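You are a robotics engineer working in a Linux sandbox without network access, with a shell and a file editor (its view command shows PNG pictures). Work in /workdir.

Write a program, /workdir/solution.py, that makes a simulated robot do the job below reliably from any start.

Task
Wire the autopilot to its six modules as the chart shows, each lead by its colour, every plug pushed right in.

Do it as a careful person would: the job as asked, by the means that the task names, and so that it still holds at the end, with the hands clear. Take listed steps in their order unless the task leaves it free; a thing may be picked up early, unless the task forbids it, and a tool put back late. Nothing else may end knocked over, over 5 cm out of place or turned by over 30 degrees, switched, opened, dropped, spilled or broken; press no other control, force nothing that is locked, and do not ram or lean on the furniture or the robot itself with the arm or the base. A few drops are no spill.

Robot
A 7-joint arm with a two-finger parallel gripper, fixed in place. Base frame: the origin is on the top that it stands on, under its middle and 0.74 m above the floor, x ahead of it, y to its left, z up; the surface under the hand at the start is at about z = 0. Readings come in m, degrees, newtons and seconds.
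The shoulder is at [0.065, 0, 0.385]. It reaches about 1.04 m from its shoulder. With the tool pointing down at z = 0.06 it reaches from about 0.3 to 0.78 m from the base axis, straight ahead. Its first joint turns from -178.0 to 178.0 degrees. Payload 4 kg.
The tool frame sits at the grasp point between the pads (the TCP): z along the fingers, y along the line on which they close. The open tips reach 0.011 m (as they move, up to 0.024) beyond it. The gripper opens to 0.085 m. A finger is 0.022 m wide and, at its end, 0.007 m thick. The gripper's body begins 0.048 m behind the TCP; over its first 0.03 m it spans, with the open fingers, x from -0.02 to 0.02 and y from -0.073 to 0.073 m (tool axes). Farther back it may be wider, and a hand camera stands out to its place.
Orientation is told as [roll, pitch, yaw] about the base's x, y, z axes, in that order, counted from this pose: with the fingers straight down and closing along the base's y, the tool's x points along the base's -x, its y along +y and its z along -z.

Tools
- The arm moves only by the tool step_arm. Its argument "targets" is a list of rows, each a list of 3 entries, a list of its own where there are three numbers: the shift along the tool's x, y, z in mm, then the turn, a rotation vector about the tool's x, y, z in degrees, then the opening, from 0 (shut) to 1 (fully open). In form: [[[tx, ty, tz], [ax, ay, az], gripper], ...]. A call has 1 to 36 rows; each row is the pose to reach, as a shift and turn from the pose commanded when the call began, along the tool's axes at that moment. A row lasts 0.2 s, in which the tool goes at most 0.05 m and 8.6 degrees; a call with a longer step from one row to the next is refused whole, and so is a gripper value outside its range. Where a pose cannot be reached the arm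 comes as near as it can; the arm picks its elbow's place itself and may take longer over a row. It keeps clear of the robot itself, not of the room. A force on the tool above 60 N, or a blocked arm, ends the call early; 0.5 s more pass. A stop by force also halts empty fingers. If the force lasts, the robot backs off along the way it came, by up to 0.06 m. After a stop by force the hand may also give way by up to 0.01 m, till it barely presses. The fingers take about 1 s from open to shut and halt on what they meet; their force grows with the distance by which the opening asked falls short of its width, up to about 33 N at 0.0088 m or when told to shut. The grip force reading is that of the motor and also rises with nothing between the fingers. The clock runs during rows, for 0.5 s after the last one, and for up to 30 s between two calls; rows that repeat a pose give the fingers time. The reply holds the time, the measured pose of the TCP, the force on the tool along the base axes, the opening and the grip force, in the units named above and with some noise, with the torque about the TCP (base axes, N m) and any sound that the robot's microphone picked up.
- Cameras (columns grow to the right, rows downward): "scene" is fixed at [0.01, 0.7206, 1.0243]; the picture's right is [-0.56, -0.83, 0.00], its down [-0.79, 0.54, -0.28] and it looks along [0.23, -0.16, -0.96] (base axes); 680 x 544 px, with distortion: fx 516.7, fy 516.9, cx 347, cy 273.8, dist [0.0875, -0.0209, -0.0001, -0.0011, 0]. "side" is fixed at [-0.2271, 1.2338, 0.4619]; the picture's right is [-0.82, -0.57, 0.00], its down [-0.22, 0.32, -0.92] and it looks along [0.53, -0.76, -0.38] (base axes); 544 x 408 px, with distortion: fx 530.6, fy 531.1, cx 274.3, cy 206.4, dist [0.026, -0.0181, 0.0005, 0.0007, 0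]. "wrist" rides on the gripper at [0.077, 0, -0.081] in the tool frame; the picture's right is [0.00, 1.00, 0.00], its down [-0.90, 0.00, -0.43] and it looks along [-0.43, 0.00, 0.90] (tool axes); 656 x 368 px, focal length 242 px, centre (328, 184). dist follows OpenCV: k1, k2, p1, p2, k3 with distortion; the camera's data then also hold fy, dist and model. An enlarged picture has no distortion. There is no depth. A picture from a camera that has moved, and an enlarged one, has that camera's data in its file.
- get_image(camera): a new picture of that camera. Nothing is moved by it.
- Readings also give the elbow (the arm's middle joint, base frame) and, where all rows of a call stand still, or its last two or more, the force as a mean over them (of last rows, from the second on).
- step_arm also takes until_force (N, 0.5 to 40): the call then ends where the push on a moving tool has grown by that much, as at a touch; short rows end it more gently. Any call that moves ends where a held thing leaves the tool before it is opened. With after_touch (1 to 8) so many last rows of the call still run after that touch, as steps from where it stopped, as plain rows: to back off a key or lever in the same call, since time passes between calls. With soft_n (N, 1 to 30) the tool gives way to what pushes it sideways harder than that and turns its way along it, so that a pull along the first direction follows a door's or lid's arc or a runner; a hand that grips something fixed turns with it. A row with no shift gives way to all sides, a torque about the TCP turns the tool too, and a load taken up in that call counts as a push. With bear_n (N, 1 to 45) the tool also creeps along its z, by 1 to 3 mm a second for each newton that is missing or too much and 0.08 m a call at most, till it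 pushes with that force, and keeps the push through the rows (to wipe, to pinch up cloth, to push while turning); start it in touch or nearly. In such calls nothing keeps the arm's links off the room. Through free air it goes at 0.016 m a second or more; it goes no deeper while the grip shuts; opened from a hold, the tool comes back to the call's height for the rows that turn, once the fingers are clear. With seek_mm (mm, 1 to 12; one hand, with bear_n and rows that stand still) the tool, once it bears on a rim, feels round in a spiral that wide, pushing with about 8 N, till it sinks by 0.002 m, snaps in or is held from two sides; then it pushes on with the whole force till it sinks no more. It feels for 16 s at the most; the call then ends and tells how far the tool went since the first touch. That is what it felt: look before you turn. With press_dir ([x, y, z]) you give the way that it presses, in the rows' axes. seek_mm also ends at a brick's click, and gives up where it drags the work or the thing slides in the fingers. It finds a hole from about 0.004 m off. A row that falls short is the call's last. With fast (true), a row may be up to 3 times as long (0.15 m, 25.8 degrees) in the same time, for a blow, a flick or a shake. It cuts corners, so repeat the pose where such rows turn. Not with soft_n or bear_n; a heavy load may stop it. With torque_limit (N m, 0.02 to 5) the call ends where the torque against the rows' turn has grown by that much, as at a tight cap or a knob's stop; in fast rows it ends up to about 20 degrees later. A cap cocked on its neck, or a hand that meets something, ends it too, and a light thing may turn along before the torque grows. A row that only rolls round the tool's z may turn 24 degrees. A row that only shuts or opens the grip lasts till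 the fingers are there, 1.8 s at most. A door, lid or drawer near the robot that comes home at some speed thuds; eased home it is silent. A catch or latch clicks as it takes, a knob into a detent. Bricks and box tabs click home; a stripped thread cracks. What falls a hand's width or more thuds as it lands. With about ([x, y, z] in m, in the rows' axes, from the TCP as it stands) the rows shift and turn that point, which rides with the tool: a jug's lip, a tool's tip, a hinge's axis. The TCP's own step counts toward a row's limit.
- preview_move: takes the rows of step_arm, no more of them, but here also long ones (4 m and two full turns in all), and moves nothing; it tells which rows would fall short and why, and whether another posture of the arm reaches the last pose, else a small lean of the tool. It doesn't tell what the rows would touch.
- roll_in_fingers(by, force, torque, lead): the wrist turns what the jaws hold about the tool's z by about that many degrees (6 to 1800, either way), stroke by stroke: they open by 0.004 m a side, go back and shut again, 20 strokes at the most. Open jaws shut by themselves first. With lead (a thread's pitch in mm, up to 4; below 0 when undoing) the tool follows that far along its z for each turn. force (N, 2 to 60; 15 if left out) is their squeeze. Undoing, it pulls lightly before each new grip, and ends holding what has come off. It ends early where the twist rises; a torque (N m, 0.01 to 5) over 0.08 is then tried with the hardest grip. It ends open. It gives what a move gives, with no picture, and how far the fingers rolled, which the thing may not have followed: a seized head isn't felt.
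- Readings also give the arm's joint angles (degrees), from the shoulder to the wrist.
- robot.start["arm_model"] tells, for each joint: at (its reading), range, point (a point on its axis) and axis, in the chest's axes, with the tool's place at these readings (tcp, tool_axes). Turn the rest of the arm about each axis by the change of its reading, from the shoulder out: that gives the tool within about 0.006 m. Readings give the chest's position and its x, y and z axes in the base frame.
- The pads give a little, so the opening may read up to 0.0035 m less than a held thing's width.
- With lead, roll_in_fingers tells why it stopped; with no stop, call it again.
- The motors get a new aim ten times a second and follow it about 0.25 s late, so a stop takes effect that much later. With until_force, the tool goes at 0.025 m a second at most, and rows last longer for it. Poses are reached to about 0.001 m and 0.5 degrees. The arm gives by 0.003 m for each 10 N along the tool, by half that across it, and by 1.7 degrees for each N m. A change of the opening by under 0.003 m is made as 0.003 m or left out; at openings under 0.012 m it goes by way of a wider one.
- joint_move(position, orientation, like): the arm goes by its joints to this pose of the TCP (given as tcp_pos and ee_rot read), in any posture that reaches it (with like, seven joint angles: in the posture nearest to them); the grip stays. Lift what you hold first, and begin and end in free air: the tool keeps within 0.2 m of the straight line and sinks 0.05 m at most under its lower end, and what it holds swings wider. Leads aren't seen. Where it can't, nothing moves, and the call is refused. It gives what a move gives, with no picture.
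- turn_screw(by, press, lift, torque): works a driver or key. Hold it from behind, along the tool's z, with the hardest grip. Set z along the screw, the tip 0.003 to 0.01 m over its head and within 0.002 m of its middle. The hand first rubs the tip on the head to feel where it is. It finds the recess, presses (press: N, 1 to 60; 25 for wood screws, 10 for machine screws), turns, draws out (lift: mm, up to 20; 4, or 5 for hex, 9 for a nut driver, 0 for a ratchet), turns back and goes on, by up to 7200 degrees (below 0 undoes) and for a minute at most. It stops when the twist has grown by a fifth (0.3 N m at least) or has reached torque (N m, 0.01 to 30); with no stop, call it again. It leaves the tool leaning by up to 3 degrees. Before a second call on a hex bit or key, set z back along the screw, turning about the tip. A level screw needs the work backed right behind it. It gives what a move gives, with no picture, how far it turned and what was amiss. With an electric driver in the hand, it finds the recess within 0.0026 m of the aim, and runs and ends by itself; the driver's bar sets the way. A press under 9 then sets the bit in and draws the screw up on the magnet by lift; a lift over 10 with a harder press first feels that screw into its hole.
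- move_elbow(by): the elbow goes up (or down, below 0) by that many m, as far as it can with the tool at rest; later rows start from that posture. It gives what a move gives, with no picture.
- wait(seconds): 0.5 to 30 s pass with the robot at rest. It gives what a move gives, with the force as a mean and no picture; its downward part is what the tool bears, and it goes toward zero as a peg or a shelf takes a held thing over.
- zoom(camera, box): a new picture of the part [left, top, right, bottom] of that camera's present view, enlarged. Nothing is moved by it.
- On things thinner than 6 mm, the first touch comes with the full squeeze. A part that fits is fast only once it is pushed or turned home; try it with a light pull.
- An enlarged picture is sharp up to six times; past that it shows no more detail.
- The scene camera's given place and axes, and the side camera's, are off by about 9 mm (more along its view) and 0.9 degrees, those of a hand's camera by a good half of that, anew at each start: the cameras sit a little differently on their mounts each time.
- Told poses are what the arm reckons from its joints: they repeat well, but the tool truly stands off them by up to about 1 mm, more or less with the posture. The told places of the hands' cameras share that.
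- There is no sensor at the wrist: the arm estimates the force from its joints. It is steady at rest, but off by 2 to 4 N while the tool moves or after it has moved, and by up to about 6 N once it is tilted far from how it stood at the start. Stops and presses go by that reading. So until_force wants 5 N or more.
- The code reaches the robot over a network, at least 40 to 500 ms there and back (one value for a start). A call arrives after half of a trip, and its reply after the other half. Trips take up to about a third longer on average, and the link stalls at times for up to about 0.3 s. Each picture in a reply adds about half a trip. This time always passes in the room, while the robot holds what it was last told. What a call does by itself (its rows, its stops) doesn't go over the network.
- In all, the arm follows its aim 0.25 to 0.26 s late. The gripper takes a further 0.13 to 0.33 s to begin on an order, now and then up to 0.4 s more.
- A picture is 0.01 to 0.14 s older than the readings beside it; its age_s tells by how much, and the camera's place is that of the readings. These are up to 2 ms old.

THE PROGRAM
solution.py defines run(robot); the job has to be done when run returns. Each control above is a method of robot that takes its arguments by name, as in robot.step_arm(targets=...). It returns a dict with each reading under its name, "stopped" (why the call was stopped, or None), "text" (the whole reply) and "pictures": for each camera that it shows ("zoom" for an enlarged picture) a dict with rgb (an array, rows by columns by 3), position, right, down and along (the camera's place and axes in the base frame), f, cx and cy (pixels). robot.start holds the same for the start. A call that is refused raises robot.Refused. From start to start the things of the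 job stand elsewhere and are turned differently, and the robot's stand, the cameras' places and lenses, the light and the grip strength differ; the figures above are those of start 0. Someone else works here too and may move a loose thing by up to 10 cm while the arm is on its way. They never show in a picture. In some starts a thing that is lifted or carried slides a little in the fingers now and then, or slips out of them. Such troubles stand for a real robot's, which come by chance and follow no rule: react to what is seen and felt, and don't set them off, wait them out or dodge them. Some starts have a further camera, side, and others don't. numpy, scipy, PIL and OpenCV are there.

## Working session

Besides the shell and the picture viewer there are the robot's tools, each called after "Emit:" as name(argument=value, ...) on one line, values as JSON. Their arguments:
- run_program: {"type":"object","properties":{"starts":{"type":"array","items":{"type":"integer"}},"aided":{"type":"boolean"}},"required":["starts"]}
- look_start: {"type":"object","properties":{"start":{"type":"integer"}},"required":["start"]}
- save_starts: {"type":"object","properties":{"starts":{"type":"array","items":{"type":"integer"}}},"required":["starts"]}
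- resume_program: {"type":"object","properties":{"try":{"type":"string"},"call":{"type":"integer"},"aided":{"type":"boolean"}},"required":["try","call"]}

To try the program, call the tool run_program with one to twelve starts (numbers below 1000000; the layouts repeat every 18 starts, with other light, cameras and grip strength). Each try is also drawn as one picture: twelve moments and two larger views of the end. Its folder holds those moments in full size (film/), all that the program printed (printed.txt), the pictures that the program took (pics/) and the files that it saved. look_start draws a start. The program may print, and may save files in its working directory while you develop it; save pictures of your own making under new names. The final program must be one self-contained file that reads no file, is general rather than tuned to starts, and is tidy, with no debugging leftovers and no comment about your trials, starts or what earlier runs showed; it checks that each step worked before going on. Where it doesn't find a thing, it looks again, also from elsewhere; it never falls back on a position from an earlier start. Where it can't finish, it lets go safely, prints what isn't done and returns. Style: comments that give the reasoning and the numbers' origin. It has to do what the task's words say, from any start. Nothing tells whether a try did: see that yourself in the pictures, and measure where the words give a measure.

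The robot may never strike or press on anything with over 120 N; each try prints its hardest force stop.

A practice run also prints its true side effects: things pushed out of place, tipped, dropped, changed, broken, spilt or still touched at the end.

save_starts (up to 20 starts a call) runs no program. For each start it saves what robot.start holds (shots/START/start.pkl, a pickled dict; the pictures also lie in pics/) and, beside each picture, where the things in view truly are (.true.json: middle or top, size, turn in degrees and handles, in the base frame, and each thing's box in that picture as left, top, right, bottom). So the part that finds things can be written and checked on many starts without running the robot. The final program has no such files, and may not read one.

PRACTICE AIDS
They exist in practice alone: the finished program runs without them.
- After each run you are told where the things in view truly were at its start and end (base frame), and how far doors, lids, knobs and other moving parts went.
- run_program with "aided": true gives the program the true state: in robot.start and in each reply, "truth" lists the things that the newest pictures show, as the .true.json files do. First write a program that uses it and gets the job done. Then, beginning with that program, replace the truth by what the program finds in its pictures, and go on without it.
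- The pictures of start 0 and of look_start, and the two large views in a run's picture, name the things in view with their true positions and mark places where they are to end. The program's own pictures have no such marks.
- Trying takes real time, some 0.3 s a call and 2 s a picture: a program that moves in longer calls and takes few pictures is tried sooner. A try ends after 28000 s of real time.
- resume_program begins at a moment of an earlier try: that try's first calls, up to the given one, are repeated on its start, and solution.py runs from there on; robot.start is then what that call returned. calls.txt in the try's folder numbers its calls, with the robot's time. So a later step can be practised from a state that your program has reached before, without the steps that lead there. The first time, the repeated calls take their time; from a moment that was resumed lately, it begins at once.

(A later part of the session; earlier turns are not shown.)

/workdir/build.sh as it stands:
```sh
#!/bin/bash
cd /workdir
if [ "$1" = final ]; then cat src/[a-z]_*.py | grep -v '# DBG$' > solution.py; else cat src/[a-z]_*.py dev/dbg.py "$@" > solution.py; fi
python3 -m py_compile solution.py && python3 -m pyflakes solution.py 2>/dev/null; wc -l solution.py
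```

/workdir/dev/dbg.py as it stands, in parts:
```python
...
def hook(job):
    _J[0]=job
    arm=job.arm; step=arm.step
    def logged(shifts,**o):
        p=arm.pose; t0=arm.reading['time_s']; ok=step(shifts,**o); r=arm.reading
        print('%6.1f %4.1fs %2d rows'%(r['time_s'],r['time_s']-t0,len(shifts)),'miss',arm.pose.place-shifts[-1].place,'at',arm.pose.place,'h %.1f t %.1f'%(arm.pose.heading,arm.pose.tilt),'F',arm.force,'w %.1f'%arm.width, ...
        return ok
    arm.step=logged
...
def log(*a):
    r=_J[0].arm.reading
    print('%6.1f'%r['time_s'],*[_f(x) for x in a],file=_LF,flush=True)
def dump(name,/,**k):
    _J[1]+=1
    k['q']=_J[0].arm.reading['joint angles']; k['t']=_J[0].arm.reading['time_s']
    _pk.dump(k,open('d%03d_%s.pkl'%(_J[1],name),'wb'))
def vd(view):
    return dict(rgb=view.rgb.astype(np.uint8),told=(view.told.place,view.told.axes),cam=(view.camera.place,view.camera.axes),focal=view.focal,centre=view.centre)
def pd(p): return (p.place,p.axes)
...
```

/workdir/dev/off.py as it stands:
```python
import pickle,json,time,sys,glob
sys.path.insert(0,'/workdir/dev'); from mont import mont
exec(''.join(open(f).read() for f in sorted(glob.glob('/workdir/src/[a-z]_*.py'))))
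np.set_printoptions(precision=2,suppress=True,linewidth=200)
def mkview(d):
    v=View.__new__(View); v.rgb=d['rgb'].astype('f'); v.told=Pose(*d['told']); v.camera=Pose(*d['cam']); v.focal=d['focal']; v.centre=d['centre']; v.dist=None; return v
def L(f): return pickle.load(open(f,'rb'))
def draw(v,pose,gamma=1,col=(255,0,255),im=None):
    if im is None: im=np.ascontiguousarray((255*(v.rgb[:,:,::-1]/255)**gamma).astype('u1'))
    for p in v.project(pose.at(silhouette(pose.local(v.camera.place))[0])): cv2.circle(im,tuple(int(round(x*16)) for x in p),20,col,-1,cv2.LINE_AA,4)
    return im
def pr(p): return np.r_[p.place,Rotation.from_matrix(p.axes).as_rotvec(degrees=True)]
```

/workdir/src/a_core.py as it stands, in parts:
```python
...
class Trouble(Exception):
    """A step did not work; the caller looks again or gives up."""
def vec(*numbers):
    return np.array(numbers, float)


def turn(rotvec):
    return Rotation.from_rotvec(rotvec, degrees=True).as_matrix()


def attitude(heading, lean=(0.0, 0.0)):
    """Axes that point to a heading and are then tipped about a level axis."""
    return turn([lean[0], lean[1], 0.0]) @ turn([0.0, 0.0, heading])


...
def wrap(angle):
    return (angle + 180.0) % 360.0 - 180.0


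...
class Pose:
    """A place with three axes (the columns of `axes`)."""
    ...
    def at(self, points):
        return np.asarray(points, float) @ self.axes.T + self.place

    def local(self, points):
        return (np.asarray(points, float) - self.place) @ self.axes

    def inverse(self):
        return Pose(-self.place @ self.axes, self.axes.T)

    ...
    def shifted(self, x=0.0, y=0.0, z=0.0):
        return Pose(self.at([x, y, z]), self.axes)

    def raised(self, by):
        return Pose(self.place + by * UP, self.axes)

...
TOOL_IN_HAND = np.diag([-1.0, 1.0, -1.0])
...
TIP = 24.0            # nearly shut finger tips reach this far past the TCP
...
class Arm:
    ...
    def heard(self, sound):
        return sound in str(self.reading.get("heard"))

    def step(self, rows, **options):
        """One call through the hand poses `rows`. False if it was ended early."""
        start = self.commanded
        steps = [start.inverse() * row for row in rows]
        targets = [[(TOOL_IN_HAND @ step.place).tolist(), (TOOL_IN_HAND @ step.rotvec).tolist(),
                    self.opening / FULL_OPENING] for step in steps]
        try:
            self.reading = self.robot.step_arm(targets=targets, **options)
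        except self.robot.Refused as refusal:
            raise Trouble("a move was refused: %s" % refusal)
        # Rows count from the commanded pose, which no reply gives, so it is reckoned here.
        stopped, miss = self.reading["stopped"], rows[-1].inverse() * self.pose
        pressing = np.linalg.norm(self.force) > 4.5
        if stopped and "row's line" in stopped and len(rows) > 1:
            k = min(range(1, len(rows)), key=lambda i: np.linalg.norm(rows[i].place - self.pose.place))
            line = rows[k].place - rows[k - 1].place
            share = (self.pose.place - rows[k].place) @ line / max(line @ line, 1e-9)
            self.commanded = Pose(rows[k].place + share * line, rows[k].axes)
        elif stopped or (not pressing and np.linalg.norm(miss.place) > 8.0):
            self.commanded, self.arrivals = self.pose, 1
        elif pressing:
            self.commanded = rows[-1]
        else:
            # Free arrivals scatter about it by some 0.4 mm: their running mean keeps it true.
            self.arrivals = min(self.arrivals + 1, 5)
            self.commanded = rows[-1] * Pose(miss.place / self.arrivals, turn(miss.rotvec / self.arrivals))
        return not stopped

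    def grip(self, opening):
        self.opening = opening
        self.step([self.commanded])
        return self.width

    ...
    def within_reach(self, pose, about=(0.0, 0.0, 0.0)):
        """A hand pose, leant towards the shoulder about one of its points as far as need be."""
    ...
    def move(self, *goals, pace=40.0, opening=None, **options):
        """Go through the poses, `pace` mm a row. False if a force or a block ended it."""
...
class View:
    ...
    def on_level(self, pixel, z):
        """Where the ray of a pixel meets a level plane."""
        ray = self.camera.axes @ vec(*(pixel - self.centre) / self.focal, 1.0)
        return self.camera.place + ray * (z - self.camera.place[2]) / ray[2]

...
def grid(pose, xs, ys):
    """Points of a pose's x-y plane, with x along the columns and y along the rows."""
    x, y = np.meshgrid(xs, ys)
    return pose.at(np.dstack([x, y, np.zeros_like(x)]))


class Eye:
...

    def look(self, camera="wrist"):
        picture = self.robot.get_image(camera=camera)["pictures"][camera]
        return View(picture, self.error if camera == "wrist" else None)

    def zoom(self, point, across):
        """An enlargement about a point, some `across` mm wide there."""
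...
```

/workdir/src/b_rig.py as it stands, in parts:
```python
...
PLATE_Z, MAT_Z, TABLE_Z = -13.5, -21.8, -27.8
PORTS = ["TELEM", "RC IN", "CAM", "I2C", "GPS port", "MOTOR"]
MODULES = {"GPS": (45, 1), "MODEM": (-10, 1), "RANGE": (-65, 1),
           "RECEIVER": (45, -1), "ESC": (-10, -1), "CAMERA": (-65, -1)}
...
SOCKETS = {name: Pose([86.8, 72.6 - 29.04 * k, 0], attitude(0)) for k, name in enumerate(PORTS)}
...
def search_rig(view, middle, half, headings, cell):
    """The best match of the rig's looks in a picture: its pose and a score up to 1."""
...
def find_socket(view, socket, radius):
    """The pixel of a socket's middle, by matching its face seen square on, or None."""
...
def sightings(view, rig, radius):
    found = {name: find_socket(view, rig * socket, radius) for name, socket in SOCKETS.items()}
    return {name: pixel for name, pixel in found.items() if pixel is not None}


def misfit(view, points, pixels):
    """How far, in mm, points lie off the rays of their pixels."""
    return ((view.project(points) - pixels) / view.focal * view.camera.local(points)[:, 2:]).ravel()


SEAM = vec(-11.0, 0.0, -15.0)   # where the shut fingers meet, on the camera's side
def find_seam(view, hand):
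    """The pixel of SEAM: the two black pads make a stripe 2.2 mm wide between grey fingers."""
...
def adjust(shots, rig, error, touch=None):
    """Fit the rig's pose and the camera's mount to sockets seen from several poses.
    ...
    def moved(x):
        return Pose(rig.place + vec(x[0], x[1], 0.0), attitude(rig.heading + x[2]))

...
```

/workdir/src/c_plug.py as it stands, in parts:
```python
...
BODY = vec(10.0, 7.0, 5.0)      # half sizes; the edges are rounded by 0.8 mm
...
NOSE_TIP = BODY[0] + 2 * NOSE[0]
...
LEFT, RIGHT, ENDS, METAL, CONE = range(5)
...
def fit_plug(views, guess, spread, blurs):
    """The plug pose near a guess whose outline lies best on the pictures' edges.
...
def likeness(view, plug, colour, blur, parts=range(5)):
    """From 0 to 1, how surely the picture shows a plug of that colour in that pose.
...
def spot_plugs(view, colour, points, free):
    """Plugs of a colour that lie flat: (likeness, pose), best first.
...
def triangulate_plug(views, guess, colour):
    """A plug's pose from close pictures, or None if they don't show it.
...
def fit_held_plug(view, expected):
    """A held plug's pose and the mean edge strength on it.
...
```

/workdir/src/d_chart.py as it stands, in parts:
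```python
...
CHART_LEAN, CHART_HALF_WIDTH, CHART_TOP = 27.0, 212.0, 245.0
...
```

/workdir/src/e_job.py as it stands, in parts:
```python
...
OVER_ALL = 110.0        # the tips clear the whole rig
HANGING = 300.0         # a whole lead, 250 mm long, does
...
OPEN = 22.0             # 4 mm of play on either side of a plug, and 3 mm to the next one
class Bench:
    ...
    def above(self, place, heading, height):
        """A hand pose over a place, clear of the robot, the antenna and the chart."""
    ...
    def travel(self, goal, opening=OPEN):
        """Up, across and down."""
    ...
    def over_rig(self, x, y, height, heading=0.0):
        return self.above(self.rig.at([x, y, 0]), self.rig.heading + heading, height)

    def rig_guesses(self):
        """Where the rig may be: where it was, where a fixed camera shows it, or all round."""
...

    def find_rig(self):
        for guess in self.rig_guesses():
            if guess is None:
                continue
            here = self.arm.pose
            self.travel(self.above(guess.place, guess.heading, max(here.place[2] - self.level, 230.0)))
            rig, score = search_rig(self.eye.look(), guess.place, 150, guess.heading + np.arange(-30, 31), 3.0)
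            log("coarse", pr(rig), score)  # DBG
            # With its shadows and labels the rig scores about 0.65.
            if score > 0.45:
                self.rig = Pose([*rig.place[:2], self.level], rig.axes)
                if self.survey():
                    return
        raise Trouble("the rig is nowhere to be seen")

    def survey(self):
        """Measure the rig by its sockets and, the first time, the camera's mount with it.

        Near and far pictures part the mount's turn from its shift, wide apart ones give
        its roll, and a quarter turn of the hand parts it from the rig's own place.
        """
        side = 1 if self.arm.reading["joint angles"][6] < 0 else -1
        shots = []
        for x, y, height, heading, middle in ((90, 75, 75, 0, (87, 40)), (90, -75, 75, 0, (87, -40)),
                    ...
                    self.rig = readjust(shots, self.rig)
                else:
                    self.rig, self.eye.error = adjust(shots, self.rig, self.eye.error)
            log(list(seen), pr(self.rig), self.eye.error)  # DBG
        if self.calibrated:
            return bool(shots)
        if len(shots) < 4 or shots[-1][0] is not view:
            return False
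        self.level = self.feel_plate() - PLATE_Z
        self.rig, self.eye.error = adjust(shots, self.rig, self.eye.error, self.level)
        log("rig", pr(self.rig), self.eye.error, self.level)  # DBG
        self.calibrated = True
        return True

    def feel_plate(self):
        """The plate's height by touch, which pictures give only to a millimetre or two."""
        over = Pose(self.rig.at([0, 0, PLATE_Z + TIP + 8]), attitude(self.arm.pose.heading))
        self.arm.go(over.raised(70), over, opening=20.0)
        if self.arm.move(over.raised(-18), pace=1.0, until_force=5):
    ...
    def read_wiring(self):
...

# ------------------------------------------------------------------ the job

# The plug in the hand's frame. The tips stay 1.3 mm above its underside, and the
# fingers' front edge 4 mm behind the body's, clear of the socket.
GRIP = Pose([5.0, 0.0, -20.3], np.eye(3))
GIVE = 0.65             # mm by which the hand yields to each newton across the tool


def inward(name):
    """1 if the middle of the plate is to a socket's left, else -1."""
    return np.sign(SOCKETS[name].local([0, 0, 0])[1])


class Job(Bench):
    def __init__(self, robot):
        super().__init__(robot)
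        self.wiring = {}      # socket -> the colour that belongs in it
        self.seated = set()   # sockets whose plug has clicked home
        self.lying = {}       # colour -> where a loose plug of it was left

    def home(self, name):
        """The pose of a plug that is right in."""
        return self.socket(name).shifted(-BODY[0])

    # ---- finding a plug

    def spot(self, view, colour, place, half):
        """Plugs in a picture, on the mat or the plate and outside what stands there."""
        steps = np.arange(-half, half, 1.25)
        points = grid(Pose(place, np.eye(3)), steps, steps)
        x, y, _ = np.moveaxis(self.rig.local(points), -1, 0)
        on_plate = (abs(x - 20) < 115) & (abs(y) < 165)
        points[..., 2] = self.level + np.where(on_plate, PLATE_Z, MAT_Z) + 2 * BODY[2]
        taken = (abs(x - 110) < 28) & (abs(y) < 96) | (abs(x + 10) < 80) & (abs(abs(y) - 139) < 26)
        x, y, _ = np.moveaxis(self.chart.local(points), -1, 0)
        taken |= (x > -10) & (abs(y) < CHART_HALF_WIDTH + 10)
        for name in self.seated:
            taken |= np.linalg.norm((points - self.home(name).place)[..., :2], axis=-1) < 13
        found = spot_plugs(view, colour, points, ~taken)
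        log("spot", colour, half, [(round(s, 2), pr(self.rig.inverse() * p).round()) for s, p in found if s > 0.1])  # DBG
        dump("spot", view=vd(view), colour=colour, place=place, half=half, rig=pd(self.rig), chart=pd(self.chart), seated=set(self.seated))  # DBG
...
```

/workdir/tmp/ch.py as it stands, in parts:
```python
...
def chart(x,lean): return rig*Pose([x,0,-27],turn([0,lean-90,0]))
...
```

```bash
cd /workdir && cat runs/017_start1/log.txt | cut -c1-200 | head -70; nproc; free -g
```

```text
   5.0 coarse [513. 104.  30.   0.   0. -49.] 0.55
   8.6 [TELEM, RC IN] [517.4 103.5  34.7   0.    0.  -45.2] [-0.1 -0.5  0.9  0.   0.   0.1]
  11.7 [RC IN, CAM, I2C, GPS port, MOTOR, RECEIVER] [519.3 103.9  36.1   0.    0.  -44.9] [ 0.5 -0.6  0.1 -0.4  0.5 -0.2]
  14.3 [TELEM, RC IN, CAM, I2C, GPS port, MOTOR] [519.7 103.6  36.3   0.    0.  -44.9] [ 0.5  0.   0.1 -0.3  0.6 -0.2]
  16.9 [CAM, I2C] [520.  103.6  36.4   0.    0.  -44.9] [ 0.7  0.2  0.3 -0.3  0.6 -0.3]
  20.8 [RECEIVER, ESC, CAMERA] [521.2 104.3  36.4   0.    0.  -44.9] [ 2.   0.4  0.4 -0.4  0.6 -0.2]
  28.8 rig [521.2 104.3  31.    0.    0.  -44.9] [ 2.1 -1.9  5.2 -0.4  0.6 -0.2] 31.00
  32.8 chart [174.   22.  -27.8   0.    0.    1. ] [red, yellow, blue, green, white, purple, white, red, green, yellow, purple, blue]
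  35.8 spot blue 480 [[0.40, [-116.  215.  -17.    3.   -4.  179.]], [0.32, [114. 214. -16.   2.  -1.   1.]], [0.20, [ 355.  283.  -17.   -4.    1. -162.]], [0.17, [ 305.  259.  -16.   -9.   -1. -157.
  35.8 spot blue 75.00 [[0.67, [-116.  216.  -17.   -3.    4. -179.]]]
  35.8 spot blue 75.00 [[0.65, [116. 216. -17.   1.   1.   0.]]]
  50.0    likeness [0.68, 0.68]
  50.0 plug blue [-116.3  214.8  -16.5   -0.     0.1 -179.9]
  58.0 grip 14.10 lean 0.07 [  5.1   0.1 -20.3  -0.1  -0.1   0.1] [-0.6 -1.4  0.8]
  74.4 held w 14.10 [  5.1   0.  -20.3  -0.1  -0.1   0. ] -> [  4.1  -0.  -20.3  -0.1   2.9  -0. ] 0.55 1.00
  74.4    shifts CAM {RC IN:[-0.   0.1], CAM:[-0.   0.2]}
  82.5 push CAM False -1.00 False
  82.5    depth [ 2.6 -0.1  0.1] [-1.1 -0.6  0.1] 14.10
  82.5    depth [ 2.6 -0.1  0.1] [-1.1 -0.6  0.1] 14.10
  95.7 spot blue 130.00 [[0.69, [-134.  -69.  -17.    3.   -0. -144.]]]
 101.9    likeness [0.70, 0.71]
 101.9 plug blue [-134.   -69.   -15.7    8.     2.4 -144.6]
 109.8 grip 14.10 lean 6.31 [  5.5  -0.4 -20.6   0.1   0.1  -0. ] [-2.2  0.4  0.7]
 113.9 held w 14.10 [  5.5  -0.  -20.6   0.1   0.1   0. ] -> [  5.2  -0.  -20.6   0.1   3.1   0. ] 0.64 0.99
 113.9    shifts CAMERA {CAMERA:[ 0. -0.]}
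 121.7 push CAMERA False -1.00 True
 121.7    depth [7.4 0.3 0.1] [ 0.4 -0.  -1.3] 14.10
 128.7 spot green 480 [[0.25, [-116. -320.  -17.    2.   -6.  180.]], [0.24, [ 114. -320.  -17.   -1.    2.   10.]], [0.13, [ 324. -209.  -16.    1.    5.  157.]], [0.12, [ 303. -200.  -15.    1.    2
 128.7 spot green 75.00 [[0.64, [-116. -320.  -17.    1.   -4.  179.]]]
 128.7 spot green 75.00 [[0.62, [ 116. -320.  -17.    1.    1.   -1.]]]
 138.5    likeness [0.73, 0.66]
 138.5 plug green [ 116.5 -320.7  -17.4   -0.2    0.3    0.1]
 146.5 grip 14.10 lean 0.38 [  4.6   0.  -20.3   0.    0.1  -0. ] [-1.1 -0.5  1.2]
 159.9 held w 14.10 [  4.6   0.  -20.3   0.    0.1   0. ] -> [  3.4  -0.  -20.3   0.   -2.9  -0. ] 0.44 1.00
 159.9    shifts I2C {I2C:[ 0.5 -0.4], GPS port:[ 0.4 -0.3]}
 168.8 push I2C False -1.00 True
 168.8    depth [6.1 0.  0.1] [-3.6 -0.8  0.7] 14.10
 179.8 spot green 130.00 [[0.54, [-124.   88.  -17.   -2.    1.  139.]]]
 185.3    likeness [0.39, 0.64]
 185.3 plug green [-124.6   87.7  -16.1   -7.7    3.   137.3]
 193.6 grip 14.10 lean 6.39 [  4.5  -0.5 -20.9  -0.1  -0.    0.2] [-1.2  0.7  0.9]
 197.2 held w 14.10 [  4.5  -0.  -20.9  -0.1  -0.    0. ] -> [  4.7   0.  -20.9  -0.1   3.   -0. ] 0.55 0.99
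 197.2    shifts RANGE {RANGE:[1.1 0.4]}
 205.4 push RANGE False -1.00 True
 205.4    depth [ 7.5 -0.6  0.2] [-3.7 -0.1  0.1] 14.10
 218.5 spot yellow 480 [[0.38, [-116. -217.  -17.    1.   -0.  179.]], [0.21, [ 114. -215.  -16.   -3.   -2.   -4.]]]
 218.5 spot yellow 75.00 [[0.61, [-116. -216.  -17.    4.    5.  178.]]]
 218.5 spot yellow 75.00 [[0.60, [ 117. -216.  -17.   -1.    1.   -1.]]]
 227.8    likeness [0.80, 0.64]
 227.8 plug yellow [ 116.6 -216.3  -16.9   -0.1   -0.5    0.1]
 235.7 grip 14.10 lean 0.55 [  5.2   0.2 -20.1   0.    0.1   0.1] [-0.7 -0.3  0.4]
 247.6 held w 14.10 [  5.2   0.  -20.1   0.    0.1   0. ] -> [  4.2  -0.  -20.1   0.    3.1   0. ] 0.45 0.79
 247.6    shifts RC IN {TELEM:[ 0.9 -1.1], RC IN:[ 0.9 -1.1]}
 255.7 push RC IN False -1.00 False
 255.7    depth [-1.3  0.4 -0.8] [-2.2 -1.1  1.2] 14.10
 255.7    depth [-1.3  0.4 -0.8] [-2.2 -1.1  1.2] 14.10
 255.7    depth [-1.3  0.4 -0.8] [-2.2 -1.1  1.2] 14.10
 265.9 push RC IN True -1.00 True
 265.9    depth [ 5.9 -0.4  2.5] [ 3.4 -0.3 -1.7] 14.10
 274.3 spot yellow 130.00 [[0.67, [-136.  -40.  -17.    4.    1. -147.]]]
 280.0    likeness [0.74, 0.71]
 280.0 plug yellow [-136.1  -39.7  -16.5    6.6    2.1 -146.4]
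 288.8 grip 14.10 lean 5.20 [  4.5   0.  -21.    0.    0.1   0.1] [-0.2  0.4  0.1]
 293.6 held w 14.10 [  4.5   0.  -21.    0.    0.1   0. ] -> [  3.7  -0.  -21.    0.    3.1   0. ] 0.69 0.88
 293.6    shifts RECEIVER {RECEIVER:[ 0.3 -0.2]}
 302.1 push RECEIVER False -1.00 True
 302.1    depth [ 6.9  0.2 -0.1] [-0.4  0.  -0.8] 14.10
 309.4 spot white 480 [[0.37, [-117. -267.  -17.    2.    2.  179.]], [0.23, [ -91. -127.   -8.    0.   -0.   80.]], [0.23, [ 116. -267.  -17.    1.    5.   -3.]], [0.21, [-21.  -6.  -9.   1.  -1. -12
 309.4 spot white 75.00 [[0.60, [-116. -267.  -17.    5.  -10.  177.]]]
 309.4 spot white 75.00 [[0.19, [-71. -77.  -8.  -1.  -0.  89.]]]
2
               total        used        free      shared  buff/cache   available
Mem:               3           0           3           0           0           3
Swap:              0           0           0
```

```bash
cd /workdir && cp -r src tmp/src_017 && python3 - <<'EOF'
import re
p='src/a_core.py'; s=open(p).read()
s=s.replace('''        try:
            self.reading = self.robot.step_arm(targets=targets, **options)
        except self.robot.Refused as refusal:
            raise Trouble("a move was refused: %s" % refusal)
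''','''        self.reading = self.robot.step_arm(targets=targets, **options)
''')
s=s.replace('''    def look(self, camera="wrist"):''','''    def hand(self, view):
        """The hand's pose for a picture; the camera's data are steadier than the readings."""
        return view.told * self.in_hand.inverse()

    def look(self, camera="wrist"):''')
open(p,'w').write(s)

p='src/e_job.py'; s=open(p).read()
a=s.index('    def find_rig(self):'); b=s.index('    def survey(self):')
s=s[:a]+'''    def find_rig(self):
        for guess in self.rig_guesses():
            if guess is None:
                continue
            here = self.arm.pose
            self.travel(self.above(guess.place, guess.heading, max(here.place[2] - self.level, 230.0)))
            rig, score = search_rig(self.eye.look(), guess.place, 150, guess.heading + np.arange(-30, 31), 3.0)
            log("coarse", pr(rig), score)  # DBG
            # With its shadows and labels the rig scores about 0.65, with cables on it less.
            if score < 0.4:
                continue
            # This search is good to some 6 mm and 4 degrees; within that nothing has moved.
            if (self.calibrated and np.linalg.norm((rig.place - self.rig.place)[:2]) < 10.0
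                    and abs(wrap(rig.heading - self.rig.heading)) < 5.5):
                return
            self.rig = Pose([*rig.place[:2], self.level], rig.axes)
            if self.survey():
                return
        raise Trouble("the rig is nowhere to be seen")

'''+s[b:]
s=s.replace('''        self.level = self.feel_plate() - PLATE_Z
        self.rig, self.eye.error = adjust(shots, self.rig, self.eye.error, self.level)
''','''        self.level = self.feel_plate() - PLATE_Z
        # The fingers' seam ties the camera to the grip, sideways, where it matters most.
        self.arm.grip(0.0)
        view = self.eye.zoom(self.arm.pose.at(SEAM), 50)
        hand = self.eye.hand(view)
        touch = self.level, view, hand.at(SEAM), find_seam(view, hand)
        dump("seam", view=vd(view), hand=pd(hand), read=pd(self.arm.pose))  # DBG
        log("seam", misfit(view, touch[2][None], touch[3]), pr(hand.inverse() * self.arm.pose), adjust(shots, self.rig, self.eye.error)[1])  # DBG
        self.rig, self.eye.error = adjust(shots, self.rig, self.eye.error, touch)
''')
a=s.index('# ------------------------------------------------------------------ the job')
s=s[:a]+'''# ------------------------------------------------------------------ the job

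# The plug in the hand's frame. The tips stay 1.3 mm above its underside, and the
# fingers' front edge 4 mm behind the body's, clear of the socket.
GRIP = Pose([5.0, 0.0, -20.3], np.eye(3))
PINCH = Pose([22.0, 0.0, -20.0], np.eye(3))   # the same when held by the cable behind its cone
GIVE = 0.65             # mm by which the hand yields to each newton across the tool
LOW = 45.0              # a height at which a held plug clears the modules


def inward(name):
    """1 if the middle of the plate is to a socket's left, else -1."""
    return np.sign(SOCKETS[name].local([0, 0, 0])[1])


class Job(Bench):
    def __init__(self, robot):
        super().__init__(robot)
        self.wiring = {}      # socket -> the colour that belongs in it
        self.seated = set()   # sockets whose plug is home
        self.lying = {}       # colour -> where a loose plug of it was left
        self.missed = []      # places at which a plug could not be gripped
        self.held = None      # the pose of the plug in the hand

    def home(self, name):
        """The pose of a plug that is right in."""
        return self.socket(name).shifted(-BODY[0])

    def parking(self, colour):
        """Where a lead's free end is laid: on the mat behind the plate, in reach of its port."""
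        port = next(name for name in PORTS if self.wiring[name] == colour)
        return self.socket(port) * Pose([-220, 88 * inward(port), 0], attitude(180 - 33 * inward(port)))

    # ---- finding a plug

    def spot(self, view, colour, place, half):
        """Plugs in a picture, on the mat or the plate and outside what stands there."""
        steps = np.arange(-half, half, 1.25)
        points = grid(Pose(place, np.eye(3)), steps, steps)
        x, y, _ = np.moveaxis(self.rig.local(points), -1, 0)
        on_plate = (abs(x - 20) < 115) & (abs(y) < 165)
        points[..., 2] = self.level + np.where(on_plate, PLATE_Z, MAT_Z) + 2 * BODY[2]
        taken = (abs(x - 110) < 28) & (abs(y) < 96) | (abs(x + 10) < 80) & (abs(abs(y) - 139) < 26)
        x, y, _ = np.moveaxis(self.chart.local(points), -1, 0)
        taken |= (x > -10) & (abs(y) < CHART_HALF_WIDTH + 10)
        for name in self.seated:
            taken |= np.linalg.norm((points - self.home(name).place)[..., :2], axis=-1) < 13
        found = spot_plugs(view, colour, points, ~taken)
        log("spot", colour, half, [(round(s, 2), pr(self.rig.inverse() * p).round()) for s, p in found if s > 0.1])  # DBG
        dump("spot", view=vd(view), colour=colour, place=place, half=half, rig=pd(self.rig), chart=pd(self.chart), seated=set(self.seated))  # DBG
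        return found

    def spot_near(self, colour, place, across):
        place = vec(*place[:2], self.level + MAT_Z + BODY[2])
        # In an enlargement a real plug scores 0.3 to 0.7 and anything else under 0.2.
        return [plug for score, plug in self.spot(self.eye.zoom(place, across), colour, place, across / 2)
                if score > 0.25]

    def missed_before(self, plug):
        return any(np.linalg.norm(plug.place - place) < 15.0 for place in self.missed)

    def awkwardness(self, plug):
        """Leaning the hand is bad, and so is crowding the rig, the robot or the chart."""
        out = np.linalg.norm((plug.place - self.arm.shoulder)[:2])
        x, y, _ = self.chart.local(plug.place)
        by_chart = max(0.0, x + 45.0) if abs(y) < CHART_HALF_WIDTH + 100.0 else 0.0
        on_plate = plug.place[2] > self.level + PLATE_Z
        return (max(0.0, out - 700.0) + 3 * max(0.0, 330.0 - out) + 5 * by_chart + 30 * on_plate
                + 100 * self.missed_before(plug) + 0.03 * abs(wrap(plug.heading - self.rig.heading)))

    def hints(self, colour, count):
        """Poses at which loose plugs of a colour are seen; there are `count` of them."""
        if colour in self.lying:
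            left = self.lying.pop(colour)
            if left.place[2] < self.level + PLATE_Z + 2 * BODY[2]:
                self.travel(self.above(left.at([40, 0, 0]), left.heading, OVER_ALL))
                yield from self.spot_near(colour, left.place, 260)[:1]
            else:
                yield left      # it hangs in its socket
        for x, y, heading in ((10, 0, 0), (-60, 0, 0), (0, 220, 0), (0, -220, 0), (-100, 0, 180)):
            self.travel(self.over_rig(x, y, 250.0, heading))
            plugs = []
            for score, plug in self.spot(self.eye.look(), colour, self.rig.at([x, y, 0]), 480):
                if len(plugs) < count and score > 0.1:
                    plugs += [near for near in self.spot_near(colour, plug.place, 150)
                              if all(np.linalg.norm(near.place - other.place) > 10 for other in plugs)]
            yield from sorted(plugs, key=self.awkwardness)

    def measure(self, colour, guess):
        """A plug's exact pose from two close pictures, or None."""
        poses = [self.above(guess.at([10, side, 0]), guess.heading, 55.0) for side in (55, -55)]
        poses.sort(key=lambda pose: np.linalg.norm(pose.place - self.arm.pose.place))
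        views = []
        for pose, go in zip(poses, (self.travel, self.arm.go)):
            go(pose)
            views.append(self.eye.zoom(guess.place, 80))
        plug = triangulate_plug(views, guess, colour)
        dump("plug", views=[vd(v) for v in views], colour=colour, guess=pd(guess), plug=pd(plug or guess))  # DBG
        if plug is None:
            return None
        log("plug", colour, pr(self.rig.inverse() * plug))  # DBG
        # The pictures give its height to about 1 mm; what it rests on gives it better.
        lowest = plug.place[2] - abs(plug.axes[2]) @ (BODY - 0.8) - 0.8
        ray = plug.place - np.mean([view.camera.place for view in views], 0)
        for ground in (self.level + MAT_Z, self.level + PLATE_Z):
            if abs(ground - lowest) < 2.2:
                return Pose(plug.place + ray * (ground - lowest) / ray[2], plug.axes)
        return plug

    def locate(self, colour, count):
        for hint in self.hints(colour, count):
            plug = self.measure(colour, hint)
            if plug is not None:
                return plug
        raise Trouble("no loose %s plug is to be seen" % colour)

    # ---- taking and leaving a plug

    def close_on(self, plug, hand, opening, press_in):
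        """Lower the open fingers to a pose by a plug and shut them; gives the width held.

        A leaning hand meets the ground with one finger first, which may go `press_in` mm
        deeper: it rises again in closing, and the other stays low on the plug.
        """
        arm = self.arm
        ground = plug.place[2] - abs(plug.axes[2]) @ BODY
        lowest = min(hand.at([x, y * (opening / 2 + 7), -TIP])[2] for x in (-11, 11) for y in (-1, 1))
        hand = hand.shifted(z=max(0.0, ground - press_in - lowest))
        arm.go(hand.shifted(z=50), hand.shifted(z=22), opening=opening, pace=25.0)
        self.missed.append(plug.place)
        if not arm.move(hand.shifted(z=3), pace=4.0, until_force=8):
            raise Trouble("there is no room for the fingers beside the plug")
        arm.move(hand, pace=3.0)
        held = arm.pose.inverse() * plug
        width = arm.grip(0.0)
        log("grip", width, "lean", hand.tilt, pr(held), arm.force)  # DBG
        return width, Pose(held.place * [1, 0, 1], turn(held.rotvec * [1, 1, 0]))

    def pick(self, plug):
        """Grip a plug by its sides."""
        width, held = self.close_on(plug, self.arm.within_reach(plug * GRIP.inverse(), GRIP.place), OPEN, 1.5)
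        # Held askew by a leaning hand, the 14 mm body reads up to 2 mm wider.
        if not 12.0 < width < 16.5:
            raise Trouble("the fingers did not close on the plug's sides")
        self.missed.pop()
        self.held = held

    def pinch(self, plug):
        """Grip a plug by its cable, which works at any lean, to move it to a better place."""
        hand = Pose(plug.place, attitude(plug.heading)) * PINCH.inverse()
        width, _ = self.close_on(plug, self.arm.within_reach(hand.raised(-1.0), [0, 0, -20]), 14.0, 0.5)
        # The pads sink round the cable, which then reads 1.3 mm.
        if not 0.6 < width < 7.0:
            raise Trouble("the fingers did not close on the cable")
        self.held = PINCH

    def let_go(self):
        self.held = None
        self.arm.grip(max(OPEN, self.arm.width + 4.0))
        here = self.arm.pose
        self.arm.move(here.shifted(z=12), here.shifted(z=45), pace=15.0)

    def put_down(self, colour, alone):
        """Lay down whatever is held, so that the lead can be taken up afresh from the free mat.

        A loose lead has its other end there already; else this end is carried there.
        """
        arm = self.arm
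        if self.held is not None and arm.width > 0.6:
            self.lying[colour] = parking = self.parking(colour)
            here = arm.pose
            low = self.above(here.place, here.heading, LOW)
            arm.move(low, pace=15.0)
            if not alone:
                low = self.above(parking.at([-self.held.place[0], 0, 0]), parking.heading, LOW)
                arm.move(low, pace=5.0, until_force=12)
            arm.move(arm.commanded.raised(TABLE_Z + TIP - LOW), pace=4.0, until_force=5)
        self.let_go()

    # ---- carrying and plugging

    def bring_lead(self, name):
        """Carry a whole lead so that its far end comes to lie on the free mat behind the plate."""
        here, socket = self.arm.pose, self.socket(name)
        # To the socket's inner side neither fingers nor cable hide it from the camera.
        end = socket.shifted(-7 - self.held.place[0], 24 * inward(name), 80)
        # Moving back over the lead while rising peels it off without dragging it.
        self.arm.go(*(self.above(here.at([-back, 0, 0]), here.heading, height)
                      for back, height in ((5, 40), (30, 110), (90, 200), (130, HANGING))), pace=30.0)
        # The far plug is set down and then drawn forward, which topples it flat. The slant
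        # keeps it on the mat, which is too short for the lead straight behind a port.
        line = Pose(end.place, attitude(end.heading - 20 * inward(name)))
        path = [self.above(line.at([-back, 0, 0]), line.heading, height)
                for back, height in ((170, HANGING), (170, 225), (120, 185), (60, 135), (18, 95))]
        self.arm.go(path[0], pace=30.0)
        self.arm.go(*path[1:], end, pace=14.0)

    def bring_end(self, name, other):
        """Carry the free end of a lead so that the slack ends up behind the plug."""
        here, socket, anchor = self.arm.pose, self.socket(name), self.socket(other).at([-20, 0, 0])
        # Of the 212 mm of cable, the more is to spare, the longer the straight run-up.
        spare = 200.0 - np.linalg.norm(socket.at([-20, 0, 0]) - anchor)
        run_up = socket.at([-NOSE_TIP - 25.0 - 0.6 * spare, 0, 0])
        x, _, z = self.held.place
        self.arm.go(self.above(here.place + 0.03 * (anchor - here.place), here.heading, 25.0),
                    self.above(here.place + 0.08 * (anchor - here.place), here.heading, LOW),
                    self.above(here.place + 0.4 * (run_up - here.place), socket.heading, LOW),
                    self.above(run_up, socket.heading, LOW),
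                    # From here the camera sees the socket just beyond the nose.
                    socket.shifted(-NOSE_TIP - 34.0 - x, 0, 22.0 - z), pace=18.0)

    def check_grip(self):
        """Look how the plug sits in the fingers now."""
        view = self.eye.zoom((self.arm.pose * self.held).at([3, 0, 0]), 70)
        hand = self.eye.hand(view)
        plug, support = fit_held_plug(view, hand * self.held)
        now = hand.inverse() * plug
        log("held", "w", self.arm.width, pr(self.held), "->", pr(now), support)  # DBG
        dump("held", view=vd(view), hand=pd(hand), held=pd(self.held), plug=pd(plug))  # DBG
        if self.arm.width < 12.0:
            raise Trouble("the plug has slipped out")
        roll, pitch, _ = now.rotvec
        # Farther back, or pitched more, the fingers would meet the socket before the plug is home.
        if not 1.5 < now.place[0] < 11.0 or abs(pitch) > 10.0:
            raise Trouble("the plug has slid in the fingers")
        # Smaller angles than these are within the picture's error.
        self.held = Pose(now.place, turn([roll * (abs(roll) > 5.0), pitch * (abs(pitch) > 4.5), 0.0]))

    def check_socket(self, name):
        """Look where the socket is now: the plate is loose, and creeps under the pushes."""
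        here = self.arm.commanded
        for aside in (0.0, 8.0, -8.0):
            if aside:
                self.arm.go(here.shifted(y=aside))
            view = self.eye.zoom(self.socket(name).place, 110)
            shifts = {other: view.on_level(pixel, self.level) - self.socket(other).place
                      for other, pixel in sightings(view, self.rig, 7.0).items()}
            dump("aim", view=vd(view), name=name, rig=pd(self.rig))  # DBG
            log("   shifts", name, {k: (v @ self.socket(name).axes)[:2] for k, v in shifts.items()})  # DBG
            if shifts:
                shift = shifts.get(name, np.median(list(shifts.values()), 0))
                self.rig = Pose(self.rig.place + shift, self.rig.axes)
                return True
        return False

    def push(self, name, feel):
        """Push the plug towards a socket, ease off again, and tell whether it clicked.

        The latch takes about 11 N, and the plate slides from about 25 N. With `feel` the
        hand first searches round for the hole.
        """
        arm, way = self.arm, self.socket(name).axes[:, 0]
        if feel:
            arm.step([arm.commanded] * 3, bear_n=16, seek_mm=5,
                     press_dir=(TOOL_IN_HAND @ (way @ arm.commanded.axes)).tolist())
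        else:
            # Starting afresh from where the socket has led the hand takes off the side load.
            here = arm.pose
            arm.move(Pose(here.place + (7.0 + GIVE * 20) * way, here.axes), pace=1.5, until_force=20)
        clicked, load = arm.heard("snap"), -arm.force @ way
        if load > 5.0:
            arm.step([Pose(arm.commanded.place - GIVE * (load - 3.0) * way, arm.commanded.axes)])
        log("push", name, feel, clicked, self.socket(name).local((arm.pose * self.held).at([NOSE_TIP, 0, 0])), arm.force @ self.socket(name).axes, arm.width)  # DBG
        return clicked

    def depth(self, name):
        """How far the held plug's nose is in a socket; home is 7 mm."""
        return self.socket(name).local((self.arm.pose * self.held).at([NOSE_TIP, 0, 0]))[0]

    def insert(self, name):
        arm, socket = self.arm, self.socket(name)

        def hand(depth, pitch=0.0):
            nose = socket * Pose([depth, 0, 0], turn([0, pitch, 0]))
            return arm.within_reach(nose.shifted(-NOSE_TIP) * self.held.inverse(), self.held.place)

        if self.depth(name) < 0.0:
            height = min(arm.pose.place[2] - hand(0).place[2], 40.0)
            arm.go(hand(-9).raised(height * 0.7), hand(-5).raised(5), pace=12.0)
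        # The push tips the hand nose down by about a degree, so it starts that much up.
        for pitch in (-1.0, -4.0, 2.0):
            if self.depth(name) < 0.0:
                arm.go(hand(-3, pitch), pace=4.0)
            if self.push(name, True) or self.depth(name) > 1.5 and self.push(name, False):
                return
            if arm.width < 12.0:
                raise Trouble("the plug has slipped out")
            # Drawing back is also the light pull that tells a plug which has latched unheard.
            here = arm.pose
            back = Pose(here.place - (self.depth(name) + 4.0) * socket.axes[:, 0], here.axes)
            if not arm.move(back, pace=1.5, until_force=8) and self.depth(name) > 5.0:
                arm.go(here)
                return
        arm.go(hand(-9), pace=4.0)
        raise Trouble("the plug does not click into " + name)

    def connect(self, name, other, trust_rig):
        """Put a plug into one socket; `other` is the one for the lead's other end."""
        colour, alone = self.wiring[name], other not in self.seated
        plug = self.locate(colour, 2 if alone else 1)
        # Leaning by more than this, the fingers no longer lie flat on a plug's sides.
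        too_far = (plug.inverse() * self.arm.within_reach(plug * GRIP.inverse(), GRIP.place)).tilt > 12.0
        if np.linalg.norm(self.home(name).place - plug.place) < 7.0:
            self.pick(plug)
        elif too_far or self.missed_before(plug):
            self.pinch(plug)
            if alone:
                self.bring_lead(name)
            raise Trouble("the plug lies awkwardly, so it is laid elsewhere first")
        else:
            self.pick(plug)
            if alone:
                self.bring_lead(name)
            else:
                self.bring_end(name, other)
            self.check_grip()
            if not self.check_socket(name) and not trust_rig:
                raise Trouble("the socket is not to be seen")
        self.insert(name)
        self.seated.add(name)
        self.let_go()
        if alone:
            self.lying[colour] = self.parking(colour)

    def wire(self, name, other):
        for attempt in range(6):
            if name in self.seated:
                break
            try:
                # After a mishap the rig has just been found again, so a hidden socket is no bar.
                self.connect(name, other, trust_rig=attempt > 0)
            except (Trouble, self.robot.Refused) as trouble:
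                print("%s: %s" % (name, trouble))
                log("TROUBLE", name, trouble)  # DBG
                self.put_down(self.wiring[name], other not in self.seated)
                self.find_rig()
                dump("trouble", view=vd(self.eye.look()), name=name, rig=pd(self.rig))  # DBG
        return name in self.seated

    def leads(self):
        """Pairs of port and module. Those far apart come first: their cables lie flat and
        out of the way, while near pairs leave a wide loop on the plate."""
        pairs = [(port, module) for port in PORTS for module in MODULES
                 if self.wiring[port] == self.wiring[module]]
        return sorted(pairs, key=lambda pair: -np.linalg.norm(SOCKETS[pair[0]].place - SOCKETS[pair[1]].place))

    def inspect(self):
        """Look at the plugs again; any that is no longer home counts as loose."""
        self.travel(self.over_rig(10, 0, 200.0))
        doubtful = []
        for row in (PORTS, list(MODULES)[:3], list(MODULES)[3:]):
            view = self.eye.zoom(np.mean([self.home(name).place for name in row], 0), 280)
            dump("inspect", view=vd(view), rig=pd(self.rig), wiring=self.wiring)  # DBG
            fits = {name: fit_plug([view], self.home(name), [2.5, 1.5, 0.3, 1, 1, 1], (1.0, 0.5))
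                    for name in row if name in self.seated}
            depths = {name: self.home(name).local(fit.place)[0] for name, fit in fits.items()}
            log("inspect", {name: [depths[name], likeness(view, fit, self.wiring[name], 0.5, (LEFT, RIGHT, ENDS))] for name, fit in fits.items()})  # DBG
            # A picture's own error is common to its plugs, so each is compared with the rest.
            doubtful += [name for name, fit in fits.items()
                         if depths[name] < np.median([0.0, *depths.values()]) - 2.0
                         or likeness(view, fit, self.wiring[name], 0.5, (LEFT, RIGHT, ENDS)) < 0.15]
        for name in doubtful:
            colour, home = self.wiring[name], self.home(name)
            plug = self.measure(colour, home)
            if plug is None:
                # It is either hidden by cables or gone; then its socket shows empty.
                self.travel(self.above(home.place, home.heading, 80.0))
                if find_socket(self.eye.zoom(home.place, 110), self.socket(name), 7.0) is not None:
                    self.seated.remove(name)
            elif home.local(plug.place)[0] < -2.0:
                self.seated.remove(name)
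                self.lying[colour] = plug
            log("doubtful", name, plug and home.local(plug.place), name in self.seated)  # DBG


def run(robot):
    job = Job(robot)
    hook(job)  # DBG
    try:
        job.find_rig()
        job.wiring = job.read_wiring()
        for _ in range(3):
            for port, module in job.leads():
                if job.wire(port, module):
                    job.wire(module, port)
            job.inspect()
            if len(job.seated) == len(SOCKETS):
                break
        job.travel(job.over_rig(10, 0, 200.0))
    except (Trouble, robot.Refused) as trouble:
        print("Giving up:", trouble)
        job.let_go()
    missing = [name for name in SOCKETS if name not in job.seated]
    print("Not plugged in: " + ", ".join(missing) if missing else "All twelve plugs are home.")
'''
open(p,'w').write(s)
EOF
./build.sh; cat > tmp/t6.py <<'EOF'
exec(open('dev/off.py').read())
np.set_printoptions(precision=1)
import re
for s in (0,1,2,3,5,9):
    t=open(f'runs/017_start{s}/log.txt').read()
    print(s,[l for l in t.split('\n') if 'coarse' in l or ' rig ' in l])
    for f in sorted(glob.glob(f'runs/017_start{s}/d*spot.pkl')+glob.glob(f'runs/017_start{s}/d*trouble.pkl')):
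        d=L(f)
        if d.get('half',480)!=480: continue
        v=mkview(d['view']); rig=Pose(*d['rig'])
        r,sc=search_rig(v,rig.place,150,rig.heading+np.arange(-30,31),3.0)
        print('  ',f[-14:],pr(rig.inverse()*r)[[0,1,5]],round(float(sc),2))
EOF
python3 tmp/t6.py
```

```text
1279 solution.py
0 ['   3.7 coarse [285. 510.  30.   0.   0.   0.] 0.66', '  23.3 rig [283.1 508.6  30.7   0.    0.    2.2] [-0.2 -2.6  1.2  0.4  0.2 -0.1] 30.70']
   /d002_spot.pkl [-2.   1.1 -2. ] 0.67
   /d012_spot.pkl [-2.1 -1.9 -2. ] 0.65
   /d022_spot.pkl [-2.1 -1.9 -2. ] 0.65
   /d032_spot.pkl [ 0.9 -2.  -2. ] 0.65
   /d042_spot.pkl [-2.1 -1.9 -2. ] 0.67
   46_trouble.pkl [-142.9   84.4   29. ] 0.0
   51_trouble.pkl [10.   0.6 -1. ] 0.43
   /d060_spot.pkl [-5.   1.2 -3. ] 0.63
1 ['   5.0 coarse [513. 104.  30.   0.   0. -49.] 0.55', '  28.8 rig [521.2 104.3  31.    0.    0.  -44.9] [ 2.1 -1.9  5.2 -0.4  0.6 -0.2] 31.00']
   /d002_spot.pkl [-4.2  1.4 -3. ] 0.6
   /d012_spot.pkl [-4.2  1.4 -3. ] 0.56
   /d022_spot.pkl [-2.1 -0.7 -2. ] 0.62
   /d032_spot.pkl [-4.2  1.4 -3. ] 0.6
   /d043_spot.pkl [-2.1 -0.7 -2. ] 0.59
   /d053_spot.pkl [-4.2  1.4 -3. ] 0.57
2 ['   4.9 coarse [297. 434.  30.   0.   0.  -2.] 0.68', '  23.9 rig [295.9 437.5  30.5   0.    0.    0.7] [ 3.9  0.3  1.3 -0.   0.1 -0.1] 30.50']
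   /d002_spot.pkl [-2.  1. -1.] 0.65
   /d012_spot.pkl [-2.  1. -1.] 0.66
   /d022_spot.pkl [-2.  1. -1.] 0.65
   /d032_spot.pkl [-2.  1. -1.] 0.66
   /d042_spot.pkl [ 1.  1. -1.] 0.66
   51_trouble.pkl [ 9.9 -8.1  3. ] 0.3
   /d056_spot.pkl [-2.  1. -1.] 0.64
3 ['   3.1 coarse [295. 442.  30.   0.   0.   0.] 0.65', '  21.7 rig [292.8 442.3  30.2   0.    0.    0.8] [ 0.1 -2.7 -6.7 -0.3  0.1 -0.2] 30.20']
   /d002_spot.pkl [ 1.  1. -1.] 0.65
   /d012_spot.pkl [ 1.  1. -1.] 0.64
   /d022_spot.pkl [ 1.  1. -1.] 0.67
   /d032_spot.pkl [ 1.  1. -1.] 0.64
   /d042_spot.pkl [ 1.  1. -1.] 0.67
   /d052_spot.pkl [-2.  1. -1.] 0.64
5 ['   3.0 coarse [298. 453.  30.   0.   0.  -2.] 0.69', '  20.0 rig [298.2 449.7  29.9   0.    0.   -0.4] [-4.3 -1.4 -0.4 -0.2  0.2  0.1] 29.90', ' 409.3 coarse [296.6 448.1  30.    0.    0.   -2.4] 0.67', ' 467.7 coarse [293.6 447.4  30.    0.    0.   -2.2] 0.67']
   /d002_spot.pkl [-2. -2. -2.] 0.69
   /d012_spot.pkl [-2.  1. -2.] 0.69
   /d022_spot.pkl [-2.  1. -2.] 0.69
   /d032_spot.pkl [-2. -2. -2.] 0.68
   /d042_spot.pkl [-2.  1. -2.] 0.69
   52_trouble.pkl [ 10.1 -10.9   4. ] 0.32
   57_trouble.pkl [ 10. -11.   4.] 0.35
   61_trouble.pkl [ 13.4 -10.5   7. ] 0.33
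   64_trouble.pkl [10.3 -7.6 10. ] 0.29
   /d065_spot.pkl [-5.   0.8  0. ] 0.66
9 ['   2.3 coarse [286. 379.  30.   0.   0.   0.] 0.67', '  21.4 rig [286.5 385.3  31.1   0.    0.    1.3] [ 3.  -1.6 -6.4 -0.4  0.4  0.2] 31.10', ' 266.4 coarse [284.5 386.4  30.    0.    0.   -0.7] 0.71']
   /d002_spot.pkl [ 1.  1. -2.] 0.69
   /d012_spot.pkl [ 1.  1. -2.] 0.69
   /d022_spot.pkl [ 1.  1. -2.] 0.7
   32_trouble.pkl [-7.5 22.2  2. ] 0.33
   /d037_spot.pkl [-2.  1. -1.] 0.69
   /d047_spot.pkl [ 1. -2. -2.] 0.7
   /d057_spot.pkl [ 1.  1. -2.] 0.69
```

```bash
cd /workdir && python3 - <<'EOF'
p='src/e_job.py'; s=open(p).read()
s=s.replace('''            # With its shadows and labels the rig scores about 0.65, with cables on it less.
            if score < 0.4:
                continue
            # This search is good to some 6 mm and 4 degrees; within that nothing has moved.
            if (self.calibrated and np.linalg.norm((rig.place - self.rig.place)[:2]) < 10.0
                    and abs(wrap(rig.heading - self.rig.heading)) < 5.5):''','''            # With its shadows and labels the rig scores about 0.65.
            if score < 0.45:
                continue
            # This search is good to some 5 mm and 3 degrees; within that nothing has moved.
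            if (self.calibrated and np.linalg.norm((rig.place - self.rig.place)[:2]) < 8.0
                    and abs(wrap(rig.heading - self.rig.heading)) < 4.5):''')
s=s.replace('''    def missed_before(self, plug):
        return any(np.linalg.norm(plug.place - place) < 15.0 for place in self.missed)''','''    def misses(self, plug):
        return sum(np.linalg.norm(plug.place - place) < 15.0 for place in self.missed)''')
s=s.replace("100 * self.missed_before(plug)","100 * self.misses(plug)")
s=s.replace('''        self.missed.pop()
        self.held = held
''','''        self.held, self.missed = held, []
''')
s=s.replace('''        self.held = PINCH
''','''        self.held, self.missed = PINCH, []
''')
s=s.replace('''        elif too_far or self.missed_before(plug):
            self.pinch(plug)
''','''        elif (self.misses(plug) + too_far) % 2:
            # Where one way of gripping fails, the other is tried next.
            self.pinch(plug)
''')
open(p,'w').write(s)
EOF
./build.sh
```

```text
1279 solution.py
```

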